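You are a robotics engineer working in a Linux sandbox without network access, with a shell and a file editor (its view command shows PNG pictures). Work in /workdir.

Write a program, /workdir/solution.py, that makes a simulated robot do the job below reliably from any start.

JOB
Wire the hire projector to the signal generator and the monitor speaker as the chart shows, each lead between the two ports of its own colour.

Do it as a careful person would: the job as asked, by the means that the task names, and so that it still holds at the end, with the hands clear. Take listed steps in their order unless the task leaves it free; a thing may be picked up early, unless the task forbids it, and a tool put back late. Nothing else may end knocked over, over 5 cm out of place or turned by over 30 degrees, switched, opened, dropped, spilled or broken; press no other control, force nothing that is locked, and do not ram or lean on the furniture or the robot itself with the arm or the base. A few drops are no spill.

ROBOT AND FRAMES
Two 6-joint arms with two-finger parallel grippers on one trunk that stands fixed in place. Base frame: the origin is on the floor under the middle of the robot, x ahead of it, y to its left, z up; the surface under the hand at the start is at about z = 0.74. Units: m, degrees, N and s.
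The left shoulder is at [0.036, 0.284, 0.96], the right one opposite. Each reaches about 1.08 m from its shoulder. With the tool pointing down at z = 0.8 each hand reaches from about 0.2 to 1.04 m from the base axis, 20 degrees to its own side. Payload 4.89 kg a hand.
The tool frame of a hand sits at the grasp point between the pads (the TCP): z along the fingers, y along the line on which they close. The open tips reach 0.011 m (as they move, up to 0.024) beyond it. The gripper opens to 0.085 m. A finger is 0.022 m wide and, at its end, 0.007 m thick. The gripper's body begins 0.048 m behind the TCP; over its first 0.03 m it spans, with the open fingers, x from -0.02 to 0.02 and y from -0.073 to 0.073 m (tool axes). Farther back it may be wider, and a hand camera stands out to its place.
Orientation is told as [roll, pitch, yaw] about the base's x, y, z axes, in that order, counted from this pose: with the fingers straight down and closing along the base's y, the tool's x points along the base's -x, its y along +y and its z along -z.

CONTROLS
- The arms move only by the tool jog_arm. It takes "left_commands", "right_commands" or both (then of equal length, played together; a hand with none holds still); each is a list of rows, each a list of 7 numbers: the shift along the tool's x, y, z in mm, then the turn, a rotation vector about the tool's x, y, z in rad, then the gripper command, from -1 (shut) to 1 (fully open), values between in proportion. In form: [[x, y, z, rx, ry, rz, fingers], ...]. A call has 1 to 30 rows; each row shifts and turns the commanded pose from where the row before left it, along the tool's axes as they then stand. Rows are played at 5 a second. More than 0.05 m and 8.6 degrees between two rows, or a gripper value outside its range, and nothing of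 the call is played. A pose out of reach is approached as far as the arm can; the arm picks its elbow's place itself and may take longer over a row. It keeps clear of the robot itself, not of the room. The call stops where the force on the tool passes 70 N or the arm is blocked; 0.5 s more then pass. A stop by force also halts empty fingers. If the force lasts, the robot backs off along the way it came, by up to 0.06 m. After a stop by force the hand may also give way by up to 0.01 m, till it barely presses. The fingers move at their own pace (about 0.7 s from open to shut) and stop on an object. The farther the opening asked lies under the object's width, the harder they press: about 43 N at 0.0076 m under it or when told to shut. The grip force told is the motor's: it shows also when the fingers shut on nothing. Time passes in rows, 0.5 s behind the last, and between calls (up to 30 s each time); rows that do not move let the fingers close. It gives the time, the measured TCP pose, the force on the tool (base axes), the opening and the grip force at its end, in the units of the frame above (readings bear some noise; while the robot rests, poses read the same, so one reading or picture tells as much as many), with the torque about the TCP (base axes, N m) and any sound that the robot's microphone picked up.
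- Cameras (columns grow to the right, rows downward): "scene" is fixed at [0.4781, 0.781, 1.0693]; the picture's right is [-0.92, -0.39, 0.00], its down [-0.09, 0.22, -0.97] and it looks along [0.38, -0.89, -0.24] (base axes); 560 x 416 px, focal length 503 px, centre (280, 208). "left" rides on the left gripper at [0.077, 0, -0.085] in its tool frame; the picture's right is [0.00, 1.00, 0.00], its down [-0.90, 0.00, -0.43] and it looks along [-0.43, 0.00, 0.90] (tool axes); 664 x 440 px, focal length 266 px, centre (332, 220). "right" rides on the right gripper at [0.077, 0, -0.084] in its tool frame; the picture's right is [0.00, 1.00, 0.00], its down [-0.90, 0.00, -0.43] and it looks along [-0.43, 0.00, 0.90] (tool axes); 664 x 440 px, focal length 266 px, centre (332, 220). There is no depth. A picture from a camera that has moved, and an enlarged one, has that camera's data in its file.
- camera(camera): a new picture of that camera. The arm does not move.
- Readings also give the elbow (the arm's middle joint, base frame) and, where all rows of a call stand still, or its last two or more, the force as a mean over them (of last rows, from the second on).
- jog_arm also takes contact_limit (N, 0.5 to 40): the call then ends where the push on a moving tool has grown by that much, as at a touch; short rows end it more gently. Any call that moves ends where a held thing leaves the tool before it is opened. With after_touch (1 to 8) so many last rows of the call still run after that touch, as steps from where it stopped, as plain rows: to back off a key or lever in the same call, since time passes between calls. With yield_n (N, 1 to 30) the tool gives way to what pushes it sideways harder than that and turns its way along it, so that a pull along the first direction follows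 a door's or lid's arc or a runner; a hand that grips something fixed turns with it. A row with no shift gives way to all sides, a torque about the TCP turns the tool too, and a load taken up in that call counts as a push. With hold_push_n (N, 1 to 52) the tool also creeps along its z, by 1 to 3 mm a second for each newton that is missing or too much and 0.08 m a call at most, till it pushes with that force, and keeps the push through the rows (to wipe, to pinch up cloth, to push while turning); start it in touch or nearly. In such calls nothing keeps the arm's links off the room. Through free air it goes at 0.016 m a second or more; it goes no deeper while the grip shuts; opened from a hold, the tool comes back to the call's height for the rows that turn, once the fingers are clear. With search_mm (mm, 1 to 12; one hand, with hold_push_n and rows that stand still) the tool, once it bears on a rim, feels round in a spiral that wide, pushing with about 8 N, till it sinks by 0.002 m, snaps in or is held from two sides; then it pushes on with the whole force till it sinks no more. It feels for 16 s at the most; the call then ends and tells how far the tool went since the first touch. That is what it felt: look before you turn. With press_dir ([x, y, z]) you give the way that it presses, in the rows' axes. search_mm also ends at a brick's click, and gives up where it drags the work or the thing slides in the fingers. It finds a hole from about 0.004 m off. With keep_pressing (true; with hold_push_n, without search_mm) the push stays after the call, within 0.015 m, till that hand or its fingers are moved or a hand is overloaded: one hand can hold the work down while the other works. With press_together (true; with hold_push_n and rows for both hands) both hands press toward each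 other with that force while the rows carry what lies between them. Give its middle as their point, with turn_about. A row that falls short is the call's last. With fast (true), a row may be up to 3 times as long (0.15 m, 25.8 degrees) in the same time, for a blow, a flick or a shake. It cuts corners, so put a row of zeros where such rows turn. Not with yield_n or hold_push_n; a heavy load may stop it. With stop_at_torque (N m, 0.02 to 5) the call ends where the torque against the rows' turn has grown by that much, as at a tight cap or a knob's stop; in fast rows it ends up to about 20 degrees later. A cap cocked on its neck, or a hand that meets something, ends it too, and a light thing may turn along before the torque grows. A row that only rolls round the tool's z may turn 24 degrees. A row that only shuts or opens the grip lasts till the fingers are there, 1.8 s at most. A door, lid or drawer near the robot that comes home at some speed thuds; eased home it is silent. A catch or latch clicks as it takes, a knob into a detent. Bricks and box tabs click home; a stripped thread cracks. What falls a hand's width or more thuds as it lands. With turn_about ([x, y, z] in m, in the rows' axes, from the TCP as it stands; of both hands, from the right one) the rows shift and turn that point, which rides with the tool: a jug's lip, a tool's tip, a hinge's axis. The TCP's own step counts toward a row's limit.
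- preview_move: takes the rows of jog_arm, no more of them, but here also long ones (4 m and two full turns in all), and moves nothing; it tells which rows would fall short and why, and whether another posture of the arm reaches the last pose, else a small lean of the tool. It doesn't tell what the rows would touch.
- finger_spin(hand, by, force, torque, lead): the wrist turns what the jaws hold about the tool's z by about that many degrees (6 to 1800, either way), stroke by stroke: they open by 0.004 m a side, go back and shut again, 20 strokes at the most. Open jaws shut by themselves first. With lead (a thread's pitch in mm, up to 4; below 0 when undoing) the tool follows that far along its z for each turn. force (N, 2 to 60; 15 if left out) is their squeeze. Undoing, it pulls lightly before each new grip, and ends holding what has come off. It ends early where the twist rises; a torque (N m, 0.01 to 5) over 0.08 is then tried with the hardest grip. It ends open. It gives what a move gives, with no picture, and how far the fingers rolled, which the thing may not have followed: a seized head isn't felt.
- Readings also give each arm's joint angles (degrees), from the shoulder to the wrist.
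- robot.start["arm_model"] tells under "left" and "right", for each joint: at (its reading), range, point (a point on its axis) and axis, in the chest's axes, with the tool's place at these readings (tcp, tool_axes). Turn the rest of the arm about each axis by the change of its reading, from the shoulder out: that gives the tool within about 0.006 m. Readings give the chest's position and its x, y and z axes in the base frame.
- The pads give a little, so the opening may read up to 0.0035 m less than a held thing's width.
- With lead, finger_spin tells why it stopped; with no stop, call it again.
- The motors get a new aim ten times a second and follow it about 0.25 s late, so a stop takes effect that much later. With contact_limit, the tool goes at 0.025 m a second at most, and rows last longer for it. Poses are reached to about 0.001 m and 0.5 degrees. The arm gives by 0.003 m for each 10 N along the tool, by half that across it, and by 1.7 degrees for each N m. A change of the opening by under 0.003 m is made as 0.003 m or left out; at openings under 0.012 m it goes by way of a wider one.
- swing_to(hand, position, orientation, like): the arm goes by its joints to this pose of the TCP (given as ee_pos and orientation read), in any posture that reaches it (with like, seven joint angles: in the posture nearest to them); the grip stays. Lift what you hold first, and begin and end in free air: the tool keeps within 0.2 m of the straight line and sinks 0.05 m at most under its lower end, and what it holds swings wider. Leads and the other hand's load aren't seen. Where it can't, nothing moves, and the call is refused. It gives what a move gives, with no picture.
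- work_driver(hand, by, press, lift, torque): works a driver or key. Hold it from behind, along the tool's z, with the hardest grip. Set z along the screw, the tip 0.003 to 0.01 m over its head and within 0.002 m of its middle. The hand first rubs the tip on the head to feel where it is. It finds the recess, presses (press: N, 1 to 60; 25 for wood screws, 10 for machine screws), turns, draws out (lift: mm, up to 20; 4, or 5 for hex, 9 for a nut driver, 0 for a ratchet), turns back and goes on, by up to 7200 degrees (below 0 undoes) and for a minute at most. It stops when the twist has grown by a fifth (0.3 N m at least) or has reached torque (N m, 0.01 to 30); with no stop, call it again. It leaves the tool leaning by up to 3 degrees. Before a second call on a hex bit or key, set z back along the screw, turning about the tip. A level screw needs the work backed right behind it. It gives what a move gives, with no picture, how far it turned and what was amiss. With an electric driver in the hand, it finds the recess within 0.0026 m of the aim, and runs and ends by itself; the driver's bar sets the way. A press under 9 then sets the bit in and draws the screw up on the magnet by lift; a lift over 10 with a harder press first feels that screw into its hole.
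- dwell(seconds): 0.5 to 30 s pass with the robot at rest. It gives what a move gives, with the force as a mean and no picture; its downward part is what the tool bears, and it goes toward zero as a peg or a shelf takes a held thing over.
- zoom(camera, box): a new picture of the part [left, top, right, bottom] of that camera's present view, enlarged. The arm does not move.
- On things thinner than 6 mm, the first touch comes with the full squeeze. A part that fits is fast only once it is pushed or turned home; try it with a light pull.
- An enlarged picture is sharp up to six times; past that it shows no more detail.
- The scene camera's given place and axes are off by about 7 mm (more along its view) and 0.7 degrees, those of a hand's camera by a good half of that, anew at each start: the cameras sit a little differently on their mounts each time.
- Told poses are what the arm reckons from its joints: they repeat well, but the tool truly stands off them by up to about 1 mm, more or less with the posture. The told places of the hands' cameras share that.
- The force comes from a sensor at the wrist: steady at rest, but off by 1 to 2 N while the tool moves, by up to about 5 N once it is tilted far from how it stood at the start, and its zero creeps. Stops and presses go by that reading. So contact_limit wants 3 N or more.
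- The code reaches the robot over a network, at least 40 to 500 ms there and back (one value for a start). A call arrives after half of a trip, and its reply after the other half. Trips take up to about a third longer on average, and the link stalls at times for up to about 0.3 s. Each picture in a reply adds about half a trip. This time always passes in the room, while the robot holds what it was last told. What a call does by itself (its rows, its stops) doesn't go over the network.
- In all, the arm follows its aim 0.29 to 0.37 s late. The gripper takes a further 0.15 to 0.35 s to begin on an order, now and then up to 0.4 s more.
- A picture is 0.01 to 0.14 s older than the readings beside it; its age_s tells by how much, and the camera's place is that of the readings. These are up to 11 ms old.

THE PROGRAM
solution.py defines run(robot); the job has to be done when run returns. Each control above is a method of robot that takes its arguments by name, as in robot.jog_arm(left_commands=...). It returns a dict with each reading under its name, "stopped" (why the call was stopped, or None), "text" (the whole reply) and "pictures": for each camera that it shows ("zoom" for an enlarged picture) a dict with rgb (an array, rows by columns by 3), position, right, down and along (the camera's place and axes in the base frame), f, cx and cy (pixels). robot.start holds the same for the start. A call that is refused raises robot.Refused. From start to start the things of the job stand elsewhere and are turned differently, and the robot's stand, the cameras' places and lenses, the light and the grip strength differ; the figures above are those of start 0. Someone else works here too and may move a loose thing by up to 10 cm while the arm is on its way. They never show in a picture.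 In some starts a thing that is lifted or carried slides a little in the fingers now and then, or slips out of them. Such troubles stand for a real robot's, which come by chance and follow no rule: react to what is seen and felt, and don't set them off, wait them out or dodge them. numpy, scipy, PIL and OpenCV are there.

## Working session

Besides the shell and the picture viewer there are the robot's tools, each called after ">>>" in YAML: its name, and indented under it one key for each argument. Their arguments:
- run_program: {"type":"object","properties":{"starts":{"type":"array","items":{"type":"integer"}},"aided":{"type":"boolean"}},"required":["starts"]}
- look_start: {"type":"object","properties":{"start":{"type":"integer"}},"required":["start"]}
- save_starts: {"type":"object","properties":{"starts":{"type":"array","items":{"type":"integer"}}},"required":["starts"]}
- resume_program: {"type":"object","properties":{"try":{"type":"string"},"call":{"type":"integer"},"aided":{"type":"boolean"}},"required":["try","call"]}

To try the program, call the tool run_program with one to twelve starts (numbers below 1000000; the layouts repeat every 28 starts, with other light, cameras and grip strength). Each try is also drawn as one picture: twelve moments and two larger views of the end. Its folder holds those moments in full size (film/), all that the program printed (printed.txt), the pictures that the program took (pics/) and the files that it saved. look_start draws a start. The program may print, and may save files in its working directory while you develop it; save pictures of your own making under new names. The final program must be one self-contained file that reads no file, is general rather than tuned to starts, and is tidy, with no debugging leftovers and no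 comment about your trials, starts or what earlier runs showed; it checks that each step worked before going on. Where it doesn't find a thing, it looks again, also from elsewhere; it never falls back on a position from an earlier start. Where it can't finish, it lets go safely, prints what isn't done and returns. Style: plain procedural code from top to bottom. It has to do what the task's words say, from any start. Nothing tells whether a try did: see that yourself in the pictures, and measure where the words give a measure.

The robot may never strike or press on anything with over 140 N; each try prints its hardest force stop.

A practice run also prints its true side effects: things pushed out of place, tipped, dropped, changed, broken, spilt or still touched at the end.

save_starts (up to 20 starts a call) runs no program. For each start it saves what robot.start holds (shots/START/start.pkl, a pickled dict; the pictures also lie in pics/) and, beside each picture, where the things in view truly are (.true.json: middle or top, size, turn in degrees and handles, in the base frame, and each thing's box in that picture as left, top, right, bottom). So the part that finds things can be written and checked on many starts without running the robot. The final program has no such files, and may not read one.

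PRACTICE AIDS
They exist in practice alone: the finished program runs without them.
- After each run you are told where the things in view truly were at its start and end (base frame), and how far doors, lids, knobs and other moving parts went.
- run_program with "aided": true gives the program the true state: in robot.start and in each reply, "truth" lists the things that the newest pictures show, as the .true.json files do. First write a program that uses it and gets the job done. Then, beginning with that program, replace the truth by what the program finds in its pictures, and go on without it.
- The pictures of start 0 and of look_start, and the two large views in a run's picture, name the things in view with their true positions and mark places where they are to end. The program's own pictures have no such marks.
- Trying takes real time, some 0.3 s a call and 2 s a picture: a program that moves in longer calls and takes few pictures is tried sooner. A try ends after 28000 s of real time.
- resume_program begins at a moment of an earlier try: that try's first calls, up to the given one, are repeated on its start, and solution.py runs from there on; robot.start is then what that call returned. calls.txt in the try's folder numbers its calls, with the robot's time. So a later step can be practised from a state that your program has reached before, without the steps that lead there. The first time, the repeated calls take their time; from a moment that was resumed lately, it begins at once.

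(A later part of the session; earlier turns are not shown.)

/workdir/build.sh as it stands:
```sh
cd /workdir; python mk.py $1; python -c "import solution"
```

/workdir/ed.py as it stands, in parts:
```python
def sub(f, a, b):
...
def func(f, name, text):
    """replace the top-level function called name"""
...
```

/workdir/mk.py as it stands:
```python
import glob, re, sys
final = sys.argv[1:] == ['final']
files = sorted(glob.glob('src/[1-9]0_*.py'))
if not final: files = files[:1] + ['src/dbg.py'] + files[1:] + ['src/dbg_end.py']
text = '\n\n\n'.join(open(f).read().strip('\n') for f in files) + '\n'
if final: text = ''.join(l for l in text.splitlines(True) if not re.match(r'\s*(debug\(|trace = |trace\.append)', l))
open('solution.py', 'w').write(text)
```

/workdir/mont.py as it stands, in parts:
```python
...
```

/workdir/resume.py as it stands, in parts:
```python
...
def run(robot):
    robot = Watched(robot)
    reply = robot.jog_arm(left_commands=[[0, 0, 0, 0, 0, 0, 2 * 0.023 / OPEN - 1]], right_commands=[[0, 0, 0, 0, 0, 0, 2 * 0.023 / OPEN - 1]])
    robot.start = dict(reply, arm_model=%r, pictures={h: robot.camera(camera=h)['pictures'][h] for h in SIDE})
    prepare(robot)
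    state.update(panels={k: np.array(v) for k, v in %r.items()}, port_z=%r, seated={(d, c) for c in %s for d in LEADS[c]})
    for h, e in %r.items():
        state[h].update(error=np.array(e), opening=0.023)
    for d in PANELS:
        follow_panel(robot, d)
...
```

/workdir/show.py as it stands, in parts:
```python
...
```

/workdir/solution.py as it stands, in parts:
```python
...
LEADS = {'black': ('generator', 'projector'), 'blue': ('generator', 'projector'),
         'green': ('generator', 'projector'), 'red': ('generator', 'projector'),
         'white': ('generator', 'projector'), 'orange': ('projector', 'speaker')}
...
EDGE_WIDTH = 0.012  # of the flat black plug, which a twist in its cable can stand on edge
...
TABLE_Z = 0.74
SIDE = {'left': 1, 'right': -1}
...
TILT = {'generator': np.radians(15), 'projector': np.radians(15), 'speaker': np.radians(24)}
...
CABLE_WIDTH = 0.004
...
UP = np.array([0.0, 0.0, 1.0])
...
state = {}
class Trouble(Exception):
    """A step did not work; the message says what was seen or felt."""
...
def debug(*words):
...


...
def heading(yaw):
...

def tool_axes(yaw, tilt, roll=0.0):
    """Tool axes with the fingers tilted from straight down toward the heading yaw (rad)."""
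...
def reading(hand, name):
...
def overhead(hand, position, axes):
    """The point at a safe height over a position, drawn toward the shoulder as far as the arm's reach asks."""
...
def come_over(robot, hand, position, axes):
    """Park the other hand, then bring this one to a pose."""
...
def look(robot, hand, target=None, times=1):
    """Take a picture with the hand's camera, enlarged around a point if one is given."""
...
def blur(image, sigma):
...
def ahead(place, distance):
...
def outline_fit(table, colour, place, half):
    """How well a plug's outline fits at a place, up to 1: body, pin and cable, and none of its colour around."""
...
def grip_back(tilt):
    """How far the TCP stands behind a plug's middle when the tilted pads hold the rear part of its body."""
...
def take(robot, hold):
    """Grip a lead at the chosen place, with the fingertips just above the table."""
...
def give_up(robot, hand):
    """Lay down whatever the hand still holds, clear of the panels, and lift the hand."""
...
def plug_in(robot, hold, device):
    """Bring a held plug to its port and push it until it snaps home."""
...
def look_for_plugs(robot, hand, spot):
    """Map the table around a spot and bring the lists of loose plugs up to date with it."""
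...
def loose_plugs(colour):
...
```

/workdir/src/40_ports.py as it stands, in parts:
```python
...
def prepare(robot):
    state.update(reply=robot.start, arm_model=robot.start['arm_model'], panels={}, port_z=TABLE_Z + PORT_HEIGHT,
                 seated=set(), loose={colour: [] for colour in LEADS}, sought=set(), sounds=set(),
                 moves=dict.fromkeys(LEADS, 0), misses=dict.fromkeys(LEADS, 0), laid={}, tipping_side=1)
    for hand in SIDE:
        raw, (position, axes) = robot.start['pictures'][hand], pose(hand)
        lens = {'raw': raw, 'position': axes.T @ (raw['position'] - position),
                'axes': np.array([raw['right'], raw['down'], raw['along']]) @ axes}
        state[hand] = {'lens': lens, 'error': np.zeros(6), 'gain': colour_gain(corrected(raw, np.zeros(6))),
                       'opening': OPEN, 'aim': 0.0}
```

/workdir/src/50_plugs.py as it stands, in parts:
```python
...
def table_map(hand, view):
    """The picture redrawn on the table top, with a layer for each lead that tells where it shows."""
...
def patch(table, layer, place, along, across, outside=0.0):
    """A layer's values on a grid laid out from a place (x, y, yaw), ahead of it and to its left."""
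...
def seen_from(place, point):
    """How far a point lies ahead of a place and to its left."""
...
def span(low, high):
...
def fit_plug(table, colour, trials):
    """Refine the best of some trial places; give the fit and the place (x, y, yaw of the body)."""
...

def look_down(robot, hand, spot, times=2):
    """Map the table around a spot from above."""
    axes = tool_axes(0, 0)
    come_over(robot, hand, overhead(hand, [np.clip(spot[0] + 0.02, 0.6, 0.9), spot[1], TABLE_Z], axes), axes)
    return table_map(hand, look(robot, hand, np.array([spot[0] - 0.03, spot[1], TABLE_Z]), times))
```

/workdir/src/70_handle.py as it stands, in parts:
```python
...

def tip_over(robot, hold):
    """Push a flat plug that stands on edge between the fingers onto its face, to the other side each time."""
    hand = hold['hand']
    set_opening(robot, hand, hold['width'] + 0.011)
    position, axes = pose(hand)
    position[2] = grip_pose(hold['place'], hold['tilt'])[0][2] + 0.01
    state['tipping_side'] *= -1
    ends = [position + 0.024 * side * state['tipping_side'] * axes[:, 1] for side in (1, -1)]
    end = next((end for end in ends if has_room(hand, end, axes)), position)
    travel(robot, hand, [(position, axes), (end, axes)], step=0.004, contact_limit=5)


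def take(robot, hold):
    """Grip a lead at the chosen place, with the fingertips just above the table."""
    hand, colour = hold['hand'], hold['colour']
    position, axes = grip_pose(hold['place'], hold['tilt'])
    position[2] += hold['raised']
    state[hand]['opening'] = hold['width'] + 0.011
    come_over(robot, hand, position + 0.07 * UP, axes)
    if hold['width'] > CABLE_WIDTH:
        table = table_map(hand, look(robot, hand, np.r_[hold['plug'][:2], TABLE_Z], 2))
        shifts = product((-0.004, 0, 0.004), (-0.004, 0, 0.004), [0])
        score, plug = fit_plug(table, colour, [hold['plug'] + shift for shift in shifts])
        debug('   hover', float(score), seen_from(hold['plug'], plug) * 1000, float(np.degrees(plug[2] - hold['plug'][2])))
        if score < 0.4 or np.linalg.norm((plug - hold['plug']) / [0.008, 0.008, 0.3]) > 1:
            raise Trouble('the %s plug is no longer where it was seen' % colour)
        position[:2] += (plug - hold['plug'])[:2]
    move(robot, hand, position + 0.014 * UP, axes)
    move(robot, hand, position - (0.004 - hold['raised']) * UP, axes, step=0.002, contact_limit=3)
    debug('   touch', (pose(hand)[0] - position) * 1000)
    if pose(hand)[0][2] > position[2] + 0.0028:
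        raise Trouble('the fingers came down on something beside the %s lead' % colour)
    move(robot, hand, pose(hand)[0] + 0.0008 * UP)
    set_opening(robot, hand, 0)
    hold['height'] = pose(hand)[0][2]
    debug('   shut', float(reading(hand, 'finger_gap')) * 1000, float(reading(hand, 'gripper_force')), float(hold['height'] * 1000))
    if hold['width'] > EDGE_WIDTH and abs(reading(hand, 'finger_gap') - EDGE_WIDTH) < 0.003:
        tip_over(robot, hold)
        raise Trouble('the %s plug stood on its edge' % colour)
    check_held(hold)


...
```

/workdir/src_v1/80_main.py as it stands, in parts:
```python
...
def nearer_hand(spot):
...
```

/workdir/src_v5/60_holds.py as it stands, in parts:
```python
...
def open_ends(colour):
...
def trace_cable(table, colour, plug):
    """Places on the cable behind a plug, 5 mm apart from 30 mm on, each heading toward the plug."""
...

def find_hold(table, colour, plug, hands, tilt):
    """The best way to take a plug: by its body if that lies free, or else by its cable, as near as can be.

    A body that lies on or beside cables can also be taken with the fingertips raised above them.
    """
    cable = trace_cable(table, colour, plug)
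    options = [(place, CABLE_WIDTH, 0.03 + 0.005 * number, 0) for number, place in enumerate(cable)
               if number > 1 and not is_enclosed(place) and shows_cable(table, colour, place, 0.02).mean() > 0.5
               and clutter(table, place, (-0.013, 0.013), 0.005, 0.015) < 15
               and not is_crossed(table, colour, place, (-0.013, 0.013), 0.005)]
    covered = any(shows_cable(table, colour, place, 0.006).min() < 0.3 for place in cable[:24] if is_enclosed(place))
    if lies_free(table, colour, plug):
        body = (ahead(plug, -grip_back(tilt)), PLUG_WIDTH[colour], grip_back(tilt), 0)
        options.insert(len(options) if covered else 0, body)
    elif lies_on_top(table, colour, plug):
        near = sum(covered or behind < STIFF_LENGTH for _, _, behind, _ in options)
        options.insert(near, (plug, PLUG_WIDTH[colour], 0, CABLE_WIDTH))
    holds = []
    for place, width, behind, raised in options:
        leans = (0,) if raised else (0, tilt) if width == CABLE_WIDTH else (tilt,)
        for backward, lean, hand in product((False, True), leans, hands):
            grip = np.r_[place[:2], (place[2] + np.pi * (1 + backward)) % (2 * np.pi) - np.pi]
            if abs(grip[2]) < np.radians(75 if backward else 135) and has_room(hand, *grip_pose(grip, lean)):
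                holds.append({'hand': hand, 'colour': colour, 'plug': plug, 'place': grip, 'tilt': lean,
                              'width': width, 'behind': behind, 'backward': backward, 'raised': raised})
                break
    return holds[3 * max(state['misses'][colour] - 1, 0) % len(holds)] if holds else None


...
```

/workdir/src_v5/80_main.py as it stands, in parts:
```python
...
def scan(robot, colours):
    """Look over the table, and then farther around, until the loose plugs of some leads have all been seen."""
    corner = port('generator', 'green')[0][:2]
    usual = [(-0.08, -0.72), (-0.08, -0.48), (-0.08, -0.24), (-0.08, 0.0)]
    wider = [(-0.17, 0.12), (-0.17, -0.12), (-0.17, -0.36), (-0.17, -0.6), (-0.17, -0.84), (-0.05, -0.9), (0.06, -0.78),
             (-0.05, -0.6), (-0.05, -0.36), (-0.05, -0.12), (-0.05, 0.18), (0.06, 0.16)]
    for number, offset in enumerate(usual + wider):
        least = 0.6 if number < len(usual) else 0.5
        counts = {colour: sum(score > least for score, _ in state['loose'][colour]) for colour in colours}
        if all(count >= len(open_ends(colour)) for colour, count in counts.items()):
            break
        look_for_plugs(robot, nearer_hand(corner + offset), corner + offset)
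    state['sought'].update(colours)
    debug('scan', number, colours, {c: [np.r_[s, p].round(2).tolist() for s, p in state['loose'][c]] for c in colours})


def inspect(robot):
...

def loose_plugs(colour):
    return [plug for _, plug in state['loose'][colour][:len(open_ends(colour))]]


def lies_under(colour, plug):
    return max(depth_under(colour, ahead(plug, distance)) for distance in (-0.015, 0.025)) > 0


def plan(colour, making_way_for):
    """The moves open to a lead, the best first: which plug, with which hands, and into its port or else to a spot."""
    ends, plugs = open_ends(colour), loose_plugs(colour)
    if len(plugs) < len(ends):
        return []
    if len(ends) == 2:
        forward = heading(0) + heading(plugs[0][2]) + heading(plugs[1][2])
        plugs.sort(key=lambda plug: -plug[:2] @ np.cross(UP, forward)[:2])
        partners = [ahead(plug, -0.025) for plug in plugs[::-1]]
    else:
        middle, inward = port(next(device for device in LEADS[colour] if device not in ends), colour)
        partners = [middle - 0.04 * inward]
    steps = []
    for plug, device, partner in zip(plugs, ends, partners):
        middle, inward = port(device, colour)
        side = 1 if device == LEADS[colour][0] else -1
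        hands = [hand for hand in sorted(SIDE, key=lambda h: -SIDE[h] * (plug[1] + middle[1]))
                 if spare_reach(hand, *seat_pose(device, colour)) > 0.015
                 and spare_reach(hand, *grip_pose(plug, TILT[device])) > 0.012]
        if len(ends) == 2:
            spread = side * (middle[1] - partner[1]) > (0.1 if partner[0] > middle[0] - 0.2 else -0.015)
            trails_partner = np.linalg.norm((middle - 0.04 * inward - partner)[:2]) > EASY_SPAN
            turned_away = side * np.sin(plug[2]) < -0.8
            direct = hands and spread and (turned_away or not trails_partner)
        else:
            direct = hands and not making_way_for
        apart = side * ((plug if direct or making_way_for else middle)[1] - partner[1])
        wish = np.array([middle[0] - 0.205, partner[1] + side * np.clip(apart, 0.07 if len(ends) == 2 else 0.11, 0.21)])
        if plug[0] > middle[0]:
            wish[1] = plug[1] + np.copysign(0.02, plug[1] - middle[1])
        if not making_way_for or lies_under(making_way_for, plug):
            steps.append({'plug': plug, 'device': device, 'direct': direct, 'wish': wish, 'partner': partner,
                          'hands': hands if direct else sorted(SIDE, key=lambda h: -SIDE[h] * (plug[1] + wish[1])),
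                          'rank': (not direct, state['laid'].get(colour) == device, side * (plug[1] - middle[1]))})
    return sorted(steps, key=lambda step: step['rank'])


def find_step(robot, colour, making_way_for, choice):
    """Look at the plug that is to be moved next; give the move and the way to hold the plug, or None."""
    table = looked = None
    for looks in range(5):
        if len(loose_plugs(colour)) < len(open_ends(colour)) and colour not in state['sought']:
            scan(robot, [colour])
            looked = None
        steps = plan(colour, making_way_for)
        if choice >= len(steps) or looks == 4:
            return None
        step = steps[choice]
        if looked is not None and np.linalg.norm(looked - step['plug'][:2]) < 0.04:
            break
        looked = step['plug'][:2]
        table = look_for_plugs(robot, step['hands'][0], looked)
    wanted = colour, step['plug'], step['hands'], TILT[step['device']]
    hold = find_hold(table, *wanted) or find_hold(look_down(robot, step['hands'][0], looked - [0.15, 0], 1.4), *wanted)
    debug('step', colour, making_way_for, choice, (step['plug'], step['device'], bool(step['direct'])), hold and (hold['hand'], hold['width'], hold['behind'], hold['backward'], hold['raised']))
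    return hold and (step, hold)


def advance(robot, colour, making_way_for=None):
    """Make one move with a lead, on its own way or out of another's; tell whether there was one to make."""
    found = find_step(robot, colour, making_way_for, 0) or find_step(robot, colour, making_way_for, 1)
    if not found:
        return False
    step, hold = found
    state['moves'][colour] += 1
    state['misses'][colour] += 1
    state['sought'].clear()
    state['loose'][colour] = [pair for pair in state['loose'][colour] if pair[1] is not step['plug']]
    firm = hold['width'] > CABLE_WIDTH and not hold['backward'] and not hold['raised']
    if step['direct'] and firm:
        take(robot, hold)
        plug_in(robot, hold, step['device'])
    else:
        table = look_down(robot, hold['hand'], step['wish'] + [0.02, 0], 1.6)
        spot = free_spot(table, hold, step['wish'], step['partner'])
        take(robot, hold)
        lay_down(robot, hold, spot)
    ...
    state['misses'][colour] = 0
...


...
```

```bash
cd /workdir; cat > body1.py <<'EOF'
state['seated'] = {('projector', 'green'), ('projector', 'black')}
for k in range(2):
    table = look_for_plugs(robot, 'left', np.array([0.70, 0.17]))
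    plug = loose_plugs('black')[0]
    debug('plug', plug, [float(outline_fit(table, 'black', plug, h)) for h in (0.0105, 0.006)])
    tilt = TILT['generator']
    hold = {'hand': 'left', 'colour': 'black', 'plug': plug, 'place': ahead(plug, -grip_back(tilt)), 'tilt': tilt, 'width': 0.021, 'behind': grip_back(tilt), 'backward': False, 'raised': 0}
    try:
        take(robot, hold)
        plug_in(robot, hold, 'generator')
        break
    except Trouble as t:
        debug('TROUBLE', t); give_up(robot, 'left')
look_for_plugs(robot, 'left', np.array([0.75, 0.2]))
EOF
python resume.py 025_start81 "()" body1.py; sed -i 's/^    for d in PANELS:$/    for d in ["generator"]:/' solution.py
```

```text
(no output)
```

>>> resume_program:
  try: "025_start81"
  call: 350

```text
start 81: the program ran to its end; ended at 697 s after 23 calls; force stops 0; side effects: none; picture: runs/027_start81/film.png
truly, at the start (base frame, m): green lead middle [0.678, 0.078, 0.743]; green plug middle [0.785, 0.133, 0.746], turned -78.0 degrees; green plug middle [0.798, 0.074, 0.746], turned -78.0 degrees; blue lead middle [0.698, 0.368, 0.745]; blue plug middle [0.797, 0.409, 0.746], turned 119.0 degrees; blue plug middle [0.817, 0.36, 0.746], turned 82.0 degrees; red lead middle [0.711, -0.027, 0.743]; red plug middle [0.83, -0.014, 0.746], turned -98.0 degrees; red plug middle [0.822, -0.073, 0.746], turned -98.0 degrees; black lead middle [0.703, 0.276, 0.745]; black plug middle [0.81, 0.225, 0.746], turned 70.0 degrees; black plug middle [0.765, 0.194, 0.746], turned 28.0 degrees; white lead middle [0.691, -0.141, 0.743]; white plug middle [0.81, -0.149, 0.746], turned -109.0 degrees; white plug middle [0.791, -0.206, 0.746], turned -109.0 degrees; orange lead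 middle [0.703, -0.362, 0.743]
truly, at the end (base frame, m): green lead middle [0.695, 0.158, 0.752]; green plug middle [0.67, 0.246, 0.752], turned -96.0 degrees; green plug middle [0.869, 0.154, 0.782], turned -90.0 degrees; blue lead middle [0.666, 0.334, 0.744]; blue plug middle [0.779, 0.397, 0.746], turned 120.0 degrees; blue plug middle [0.674, 0.207, 0.748], turned 0.0 degrees; red lead middle [0.71, -0.033, 0.743]; red plug middle [0.83, -0.014, 0.746], turned -95.0 degrees; red plug middle [0.822, -0.073, 0.746], turned -98.0 degrees; black lead middle [0.705, 0.094, 0.77]; black plug middle [0.694, 0.166, 0.758], turned -107.0 degrees; black plug middle [0.866, 0.05, 0.782], turned 90.0 degrees; white lead middle [0.691, -0.141, 0.743]; white plug middle [0.81, -0.149, 0.746], turned -109.0 degrees; white plug middle [0.791, -0.206, 0.746], turned -109.0 degrees; orange lead middle [0.703, -0.362, 0.743]
```

```bash
cd /workdir; cat runs/027_start81/log.txt | cut -c1-200; python show.py 3 0.7 027_start81:5-10
```

```text
[667 p3] follow generator 0.9609 [-0. -0.  0.] 0
[669 p4] plug [0.6956 0.1692 0.7526] [0.31427788734436035, 0.6388474702835083]
[673 p5]    hover 0.4158 [-0.209   4.5773] -11.67
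[677 p5]    touch [ 0.1078 -0.8515  6.4026]
[677 p5] TROUBLE the fingers came down on something beside the black lead
[683 p6] plug [0.6956 0.1693 0.7519] [0.3131040930747986, 0.639610767364502]
[687 p7]    hover 0.4094 [-0.0102  4.5389] -10.86
[691 p7]    touch [ 0.2072 -0.8496  3.0026]
[691 p7] TROUBLE the fingers came down on something beside the black lead
```

View /workdir/v/a.png

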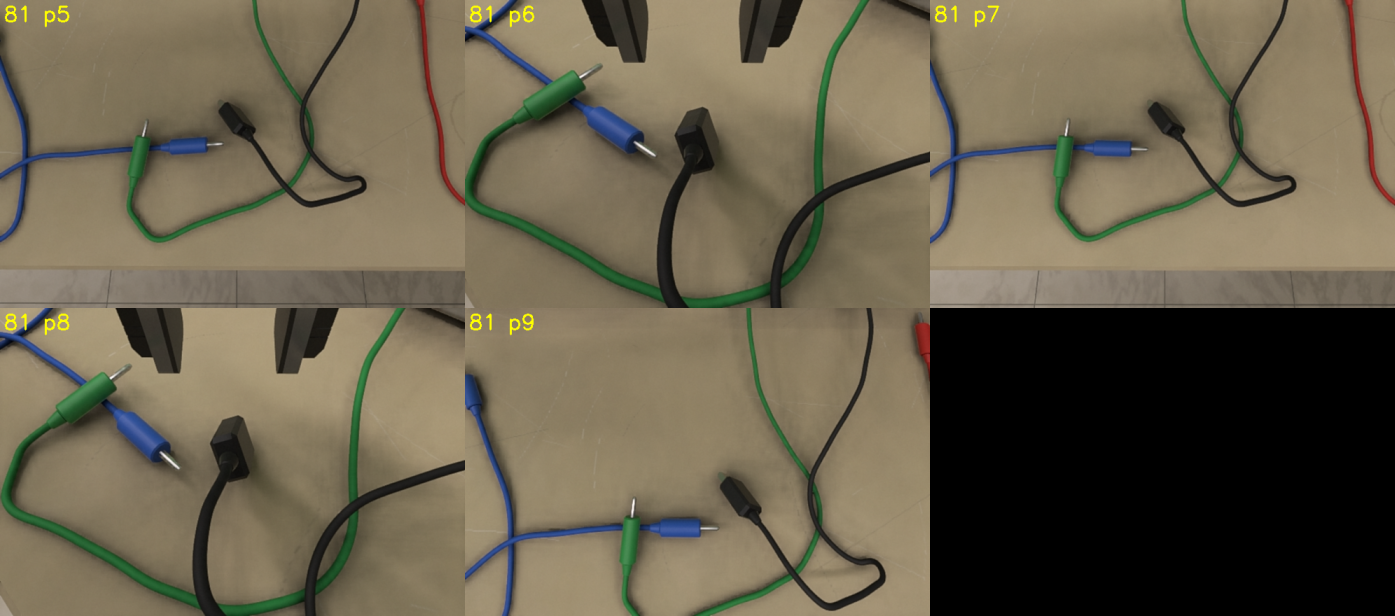

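```bash
cd /workdir; cat > e1.py <<'EOF'
from ed import *
import re
s = open('src/70_handle.py').read()
s = s[:s.index('def tip_over(')] + s[s.index('def take('):]
open('src/70_handle.py', 'w').write(s)
sub('70_handle.py', '''    if hold['width'] > EDGE_WIDTH and abs(reading(hand, 'finger_gap') - EDGE_WIDTH) < 0.003:
        tip_over(robot, hold)
        raise Trouble('the %s plug stood on its edge' % colour)
''', '')
sub('40_ports.py', """                 seated=set(), loose={colour: [] for colour in LEADS}, sought=set(), sounds=set(),
                 moves=dict.fromkeys(LEADS, 0), misses=dict.fromkeys(LEADS, 0), laid={}, tipping_side=1)""",
"""                 seated=set(), loose={colour: [] for colour in LEADS}, sought=set(), lost=set(), sounds=set(),
                 moves=dict.fromkeys(LEADS, 0), misses=dict.fromkeys(LEADS, 0), laid={})""")

# a second look at a cable from right above it
sub('70_handle.py', '''    if hold['width'] > CABLE_WIDTH:
        table = table_map(hand, look(robot, hand, np.r_[hold['plug'][:2], TABLE_Z], 2))
        shifts = product((-0.004, 0, 0.004), (-0.004, 0, 0.004), [0])
        score, plug = fit_plug(table, colour, [hold['plug'] + shift for shift in shifts])
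        debug('   hover', float(score), seen_from(hold['plug'], plug) * 1000, float(np.degrees(plug[2] - hold['plug'][2])))
        if score < 0.4 or np.linalg.norm((plug - hold['plug']) / [0.008, 0.008, 0.3]) > 1:
            raise Trouble('the %s plug is no longer where it was seen' % colour)
        position[:2] += (plug - hold['plug'])[:2]
''', '''    position[:2] += plug_shift(robot, hold) if hold['width'] > CABLE_WIDTH else cable_shift(robot, hold)
''')
sub('70_handle.py', '''def take(robot, hold):''', '''def plug_shift(robot, hold):
    """From close above, how far a plug lies off the place where it was seen."""
    hand, colour = hold['hand'], hold['colour']
    table = table_map(hand, look(robot, hand, np.r_[hold['plug'][:2], TABLE_Z], 2))
    shifts = product((-0.004, 0, 0.004), (-0.004, 0, 0.004), [0])
    score, plug = fit_plug(table, colour, [hold['plug'] + shift for shift in shifts])
    debug('   hover', float(score), seen_from(hold['plug'], plug) * 1000, float(np.degrees(plug[2] - hold['plug'][2])))
    if score < 0.4 or np.linalg.norm((plug - hold['plug']) / [0.008, 0.008, 0.3]) > 1:
        raise Trouble('the %s plug is no longer where it was seen' % colour)
    return (plug - hold['plug'])[:2]


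def cable_shift(robot, hold):
    """From close above, how far a cable lies aside; one that stands off the table is seen amiss from afar."""
    hand, colour = hold['hand'], hold['colour']
    table = table_map(hand, look(robot, hand, np.r_[hold['place'][:2], TABLE_Z], 2))
    across = span(-0.018, 0.018)
    shows = patch(table, blur(table['layers'][colour], 1.5), hold['place'], span(-0.005, 0.005), across).mean(0)
    best = np.argmax(shows - 15 * np.abs(across))
    debug('   cable', float(shows[best]), float(across[best] * 1000))
    return across[best] * heading(hold['place'][2] + np.pi / 2)[:2]


def take(robot, hold):''')

func('50_plugs.py', 'look_down', '''
def look_down(robot, hand, spot, times=2, aside=0.0):
    """Map the table around a spot from above it, or from some way to its left."""
    axes = tool_axes(0, 0)
    come_over(robot, hand, overhead(hand, [np.clip(spot[0] + 0.02, 0.6, 0.9), spot[1] + aside, TABLE_Z], axes), axes)
    return table_map(hand, look(robot, hand, np.array([spot[0] - 0.03, spot[1], TABLE_Z]), times))
''')
sub('60_holds.py', '''def find_hold(table''', '''def cable_height(tables, colour, place):
    """How high a cable lies over the level of two maps, from how far it shifts between them."""
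    across = span(-0.007, 0.007)
    offsets, slants = [], []
    for table in tables:
        shows = patch(table, table['layers'][colour], place, span(-0.003, 0.003), across).mean(0)
        offsets.append(shows @ across / (shows.sum() + 1e-6))
        slants.append(seen_from(place, table['view']['position'])[1] / (table['view']['position'][2] - TABLE_Z))
    return (offsets[0] - offsets[1]) / (slants[1] - slants[0])


def find_hold(table''')

func('80_main.py', 'loose_plugs', '''
def loose_plugs(colour):
    """The plugs of a lead that are not in yet, from left to right."""
    plugs = [plug for _, plug in state['loose'][colour][:len(open_ends(colour))]]
    left = np.cross(UP, sum((heading(plug[2]) for plug in plugs), heading(0)))
    return sorted(plugs, key=lambda plug: -plug[:2] @ left[:2])


def upper_end(robot, colour):
    """Of a loose lead that lies crossed over itself, which end is on top: 0 the left, 1 the right; or None."""
    plugs = loose_plugs(colour)
    if (len(plugs) < 2 or np.linalg.norm((plugs[0] - plugs[1])[:2]) > 0.12
            or seen_from(plugs[0], ahead(plugs[1], -0.14))[1] < 0):
        return None
    spot = np.mean([ahead(plug, -0.02)[:2] for plug in plugs], axis=0)
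    tables = [look_down(robot, nearer_hand(spot), spot, 1.7, aside) for aside in (-0.09, 0.09)]
    cables = [trace_cable(tables[0], colour, plug) for plug in plugs]
    meetings = [(np.linalg.norm((first - second)[:2]), i, j)
                for (i, first), (j, second) in product(*[enumerate(cable[:-7]) for cable in cables])
                if np.cos(first[2] - second[2]) > -0.5]
    gap, *numbers = min(meetings, default=[1])
    if gap > CABLE_WIDTH:
        return None
    left, right = [np.median([cable_height(tables, colour, place) for place in cable[number + 3:number + 8]])
                   for cable, number in zip(cables, numbers)]
    debug('CROSSED', colour, numbers, float(left * 1000), float(right * 1000))
    return int(right > left) if abs(right - left) > CABLE_WIDTH / 2 else None
''')
sub('80_main.py', '''def plan(colour, making_way_for):
    """The moves open to a lead, the best first: which plug, with which hands, and into its port or else to a spot."""
''', '''def plan(colour, making_way_for, upper):
    """The moves open to a lead, the best first: which plug, with which hands, and into its port or else to a spot.

    The upper end of a crossed lead goes back over the other first, since a loop would twist the cable.
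    """
''')
sub('80_main.py', '''        forward = heading(0) + heading(plugs[0][2]) + heading(plugs[1][2])
        plugs.sort(key=lambda plug: -plug[:2] @ np.cross(UP, forward)[:2])
''', '')
sub('80_main.py', '''    steps = []
    for plug, device, partner in zip(plugs, ends, partners):
''', '''    moves = [(*move, False) for move in zip(plugs, ends, partners)]
    if upper is not None:
        moves.append((plugs[upper], ends[1 - upper], partners[upper], True))
    steps = []
    for plug, device, partner, uncrosses in moves:
''')
sub('80_main.py', "moves = [(*move, False) for move in zip(plugs, ends, partners)]", "moves = list(zip(plugs, ends, partners, (False, False)))")
sub('80_main.py', '''            steps.append({'plug': plug, 'device': device, 'direct': direct, 'wish': wish, 'partner': partner,
                          'hands': hands if direct else sorted(SIDE, key=lambda h: -SIDE[h] * (plug[1] + wish[1])),
                          'rank': (not direct, state['laid'].get(colour) == device, side * (plug[1] - middle[1]))})
''', '''            rank = not uncrosses, not direct, state['laid'].get(colour) == device, side * (plug[1] - middle[1])
            steps.append({'plug': plug, 'device': device, 'direct': direct, 'wish': wish, 'partner': partner,
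                          'hands': hands if direct else sorted(SIDE, key=lambda h: -SIDE[h] * (plug[1] + wish[1])),
                          'rank': rank})
''')
sub('80_main.py', "def find_step(robot, colour, making_way_for, choice):", "def find_step(robot, colour, making_way_for, upper, choice):")
sub('80_main.py', "steps = plan(colour, making_way_for)", "steps = plan(colour, making_way_for, upper)")
sub('80_main.py', '''    found = find_step(robot, colour, making_way_for, 0) or find_step(robot, colour, making_way_for, 1)
    if not found:
        return False
''', '''    upper = None if making_way_for else upper_end(robot, colour)
    for choice in range(3):
        found = find_step(robot, colour, making_way_for, upper, choice)
        if found:
            break
    else:
        return False
''')
sub('80_main.py', "    state['sought'].clear()\n", "    state['sought'] = set(state['lost'])\n")
sub('80_main.py', "    state['sought'].update(colours)\n", """    state['sought'].update(colours)
    state['lost'] = {colour for colour in state['lost'].union(colours)
                     if len(loose_plugs(colour)) < len(open_ends(colour))}
""")
sub('dbg_end.py', '> 2200', '> 1700')
EOF
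python e1.py; sh build.sh final; python lint.py; awk 'length>120' solution.py; sed -n '/^def plan/,/^def waiting/p' solution.py
```

```text
unused top run
def plan(colour, making_way_for, upper):
    """The moves open to a lead, the best first: which plug, with which hands, and into its port or else to a spot.

    The upper end of a crossed lead goes back over the other first, since a loop would twist the cable.
    """
    ends, plugs = open_ends(colour), loose_plugs(colour)
    if len(plugs) < len(ends):
        return []
    if len(ends) == 2:
        partners = [ahead(plug, -0.025) for plug in plugs[::-1]]
    else:
        middle, inward = port(next(device for device in LEADS[colour] if device not in ends), colour)
        partners = [middle - 0.04 * inward]
    moves = list(zip(plugs, ends, partners, (False, False)))
    if upper is not None:
        moves.append((plugs[upper], ends[1 - upper], partners[upper], True))
    steps = []
    for plug, device, partner, uncrosses in moves:
        middle, inward = port(device, colour)
        side = 1 if device == LEADS[colour][0] else -1
        hands = [hand for hand in sorted(SIDE, key=lambda h: -SIDE[h] * (plug[1] + middle[1]))
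                 if spare_reach(hand, *seat_pose(device, colour)) > 0.015
                 and spare_reach(hand, *grip_pose(plug, TILT[device])) > 0.012]
        if len(ends) == 2:
            spread = side * (middle[1] - partner[1]) > (0.1 if partner[0] > middle[0] - 0.2 else -0.015)
            trails_partner = np.linalg.norm((middle - 0.04 * inward - partner)[:2]) > EASY_SPAN
            turned_away = side * np.sin(plug[2]) < -0.8
            direct = hands and spread and (turned_away or not trails_partner)
        else:
            direct = hands and not making_way_for
        apart = side * ((plug if direct or making_way_for else middle)[1] - partner[1])
        wish = np.array([middle[0] - 0.205, partner[1] + side * np.clip(apart, 0.07 if len(ends) == 2 else 0.11, 0.21)])
        if plug[0] > middle[0]:
            wish[1] = plug[1] + np.copysign(0.02, plug[1] - middle[1])
        if not making_way_for or lies_under(making_way_for, plug):
            rank = not uncrosses, not direct, state['laid'].get(colour) == device, side * (plug[1] - middle[1])
            steps.append({'plug': plug, 'device': device, 'direct': direct, 'wish': wish, 'partner': partner,
                          'hands': hands if direct else sorted(SIDE, key=lambda h: -SIDE[h] * (plug[1] + wish[1])),
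                          'rank': rank})
    return sorted(steps, key=lambda step: step['rank'])


def find_step(robot, colour, making_way_for, upper, choice):
    """Look at the plug that is to be moved next; give the move and the way to hold the plug, or None."""
    table = looked = None
    for looks in range(5):
        if len(loose_plugs(colour)) < len(open_ends(colour)) and colour not in state['sought']:
            scan(robot, [colour])
            looked = None
        steps = plan(colour, making_way_for, upper)
        if choice >= len(steps) or looks == 4:
            return None
        step = steps[choice]
        if looked is not None and np.linalg.norm(looked - step['plug'][:2]) < 0.04:
            break
        looked = step['plug'][:2]
        table = look_for_plugs(robot, step['hands'][0], looked)
    wanted = colour, step['plug'], step['hands'], TILT[step['device']]
    hold = find_hold(table, *wanted) or find_hold(look_down(robot, step['hands'][0], looked - [0.15, 0], 1.4), *wanted)
    return hold and (step, hold)


def advance(robot, colour, making_way_for=None):
    """Make one move with a lead, on its own way or out of another's; tell whether there was one to make."""
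    upper = None if making_way_for else upper_end(robot, colour)
    for choice in range(3):
        found = find_step(robot, colour, making_way_for, upper, choice)
        if found:
            break
    else:
        return False
    step, hold = found
    state['moves'][colour] += 1
    state['misses'][colour] += 1
    state['sought'] = set(state['lost'])
    state['loose'][colour] = [pair for pair in state['loose'][colour] if pair[1] is not step['plug']]
    firm = hold['width'] > CABLE_WIDTH and not hold['backward'] and not hold['raised']
    if step['direct'] and firm:
        take(robot, hold)
        plug_in(robot, hold, step['device'])
    else:
        table = look_down(robot, hold['hand'], step['wish'] + [0.02, 0], 1.6)
        spot = free_spot(table, hold, step['wish'], step['partner'])
        take(robot, hold)
        lay_down(robot, hold, spot)
        state['laid'][colour] = step['device'] if firm else None
        state['loose'][colour].insert(0, (0.6, spot))
        look_for_plugs(robot, hold['hand'], spot[:2] + [0.04, 0])
    state['misses'][colour] = 0
    if 'pop' in state['sounds']:
        raise Trouble('a plug was heard to pop out')
    return True


def waiting():
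```

```bash
cd /workdir && ls && ls src && wc -l src/* solution.py && cat build.sh && ls runs | tail -30
```

```text
base.py
body1.py
body2.py
build.sh
e1.py
ed.py
lg.sh
lib.py
lib2.py
lint.py
mk.py
mont.py
pics
resume.py
runs
sheet.py
shots
show.py
solution.py
src
src_v1
src_v2
src_v3
src_v4
src_v5
st.sh
start0
t_54.py
t_alpha.py
t_ba.py
t_ba2.py
t_blk.py
t_case.py
t_coarse.py
t_col.py
t_dim.py
t_disc.py
t_edge.py
t_face.py
t_find.py
t_fol.py
t_g.py
t_hole.py
t_hue.py
t_m.py
t_m2.py
t_mosaic.py
t_one.py
t_sp.py
t_st.py
t_w.py
t_wb.py
t_wb2.py
tools.py
v
10_head.py
20_motion.py
30_camera.py
40_ports.py
50_plugs.py
60_holds.py
70_handle.py
80_main.py
dbg.py
dbg_end.py
exp1.py
exp2.py
exp3.py
exp4.py
    71 src/10_head.py
   117 src/20_motion.py
    87 src/30_camera.py
   220 src/40_ports.py
   148 src/50_plugs.py
   172 src/60_holds.py
   260 src/70_handle.py
   238 src/80_main.py
    17 src/dbg.py
    25 src/dbg_end.py
    46 src/exp1.py
    24 src/exp2.py
    37 src/exp3.py
     9 src/exp4.py
  1288 solution.py
  2759 total
cd /workdir; python mk.py $1; python -c "import solution"
020_start54
021_start48
022_start48
023_start52
024_start56
024_start57
024_start59
024_start66
024_start67
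024_start68
024_start70
024_start71
024_start72
024_start76
024_start78
024_start80
025_start58
025_start60
025_start61
025_start62
025_start63
025_start64
025_start73
025_start74
025_start75
025_start81
025_start83
025_start87
026_start81
027_start81
```

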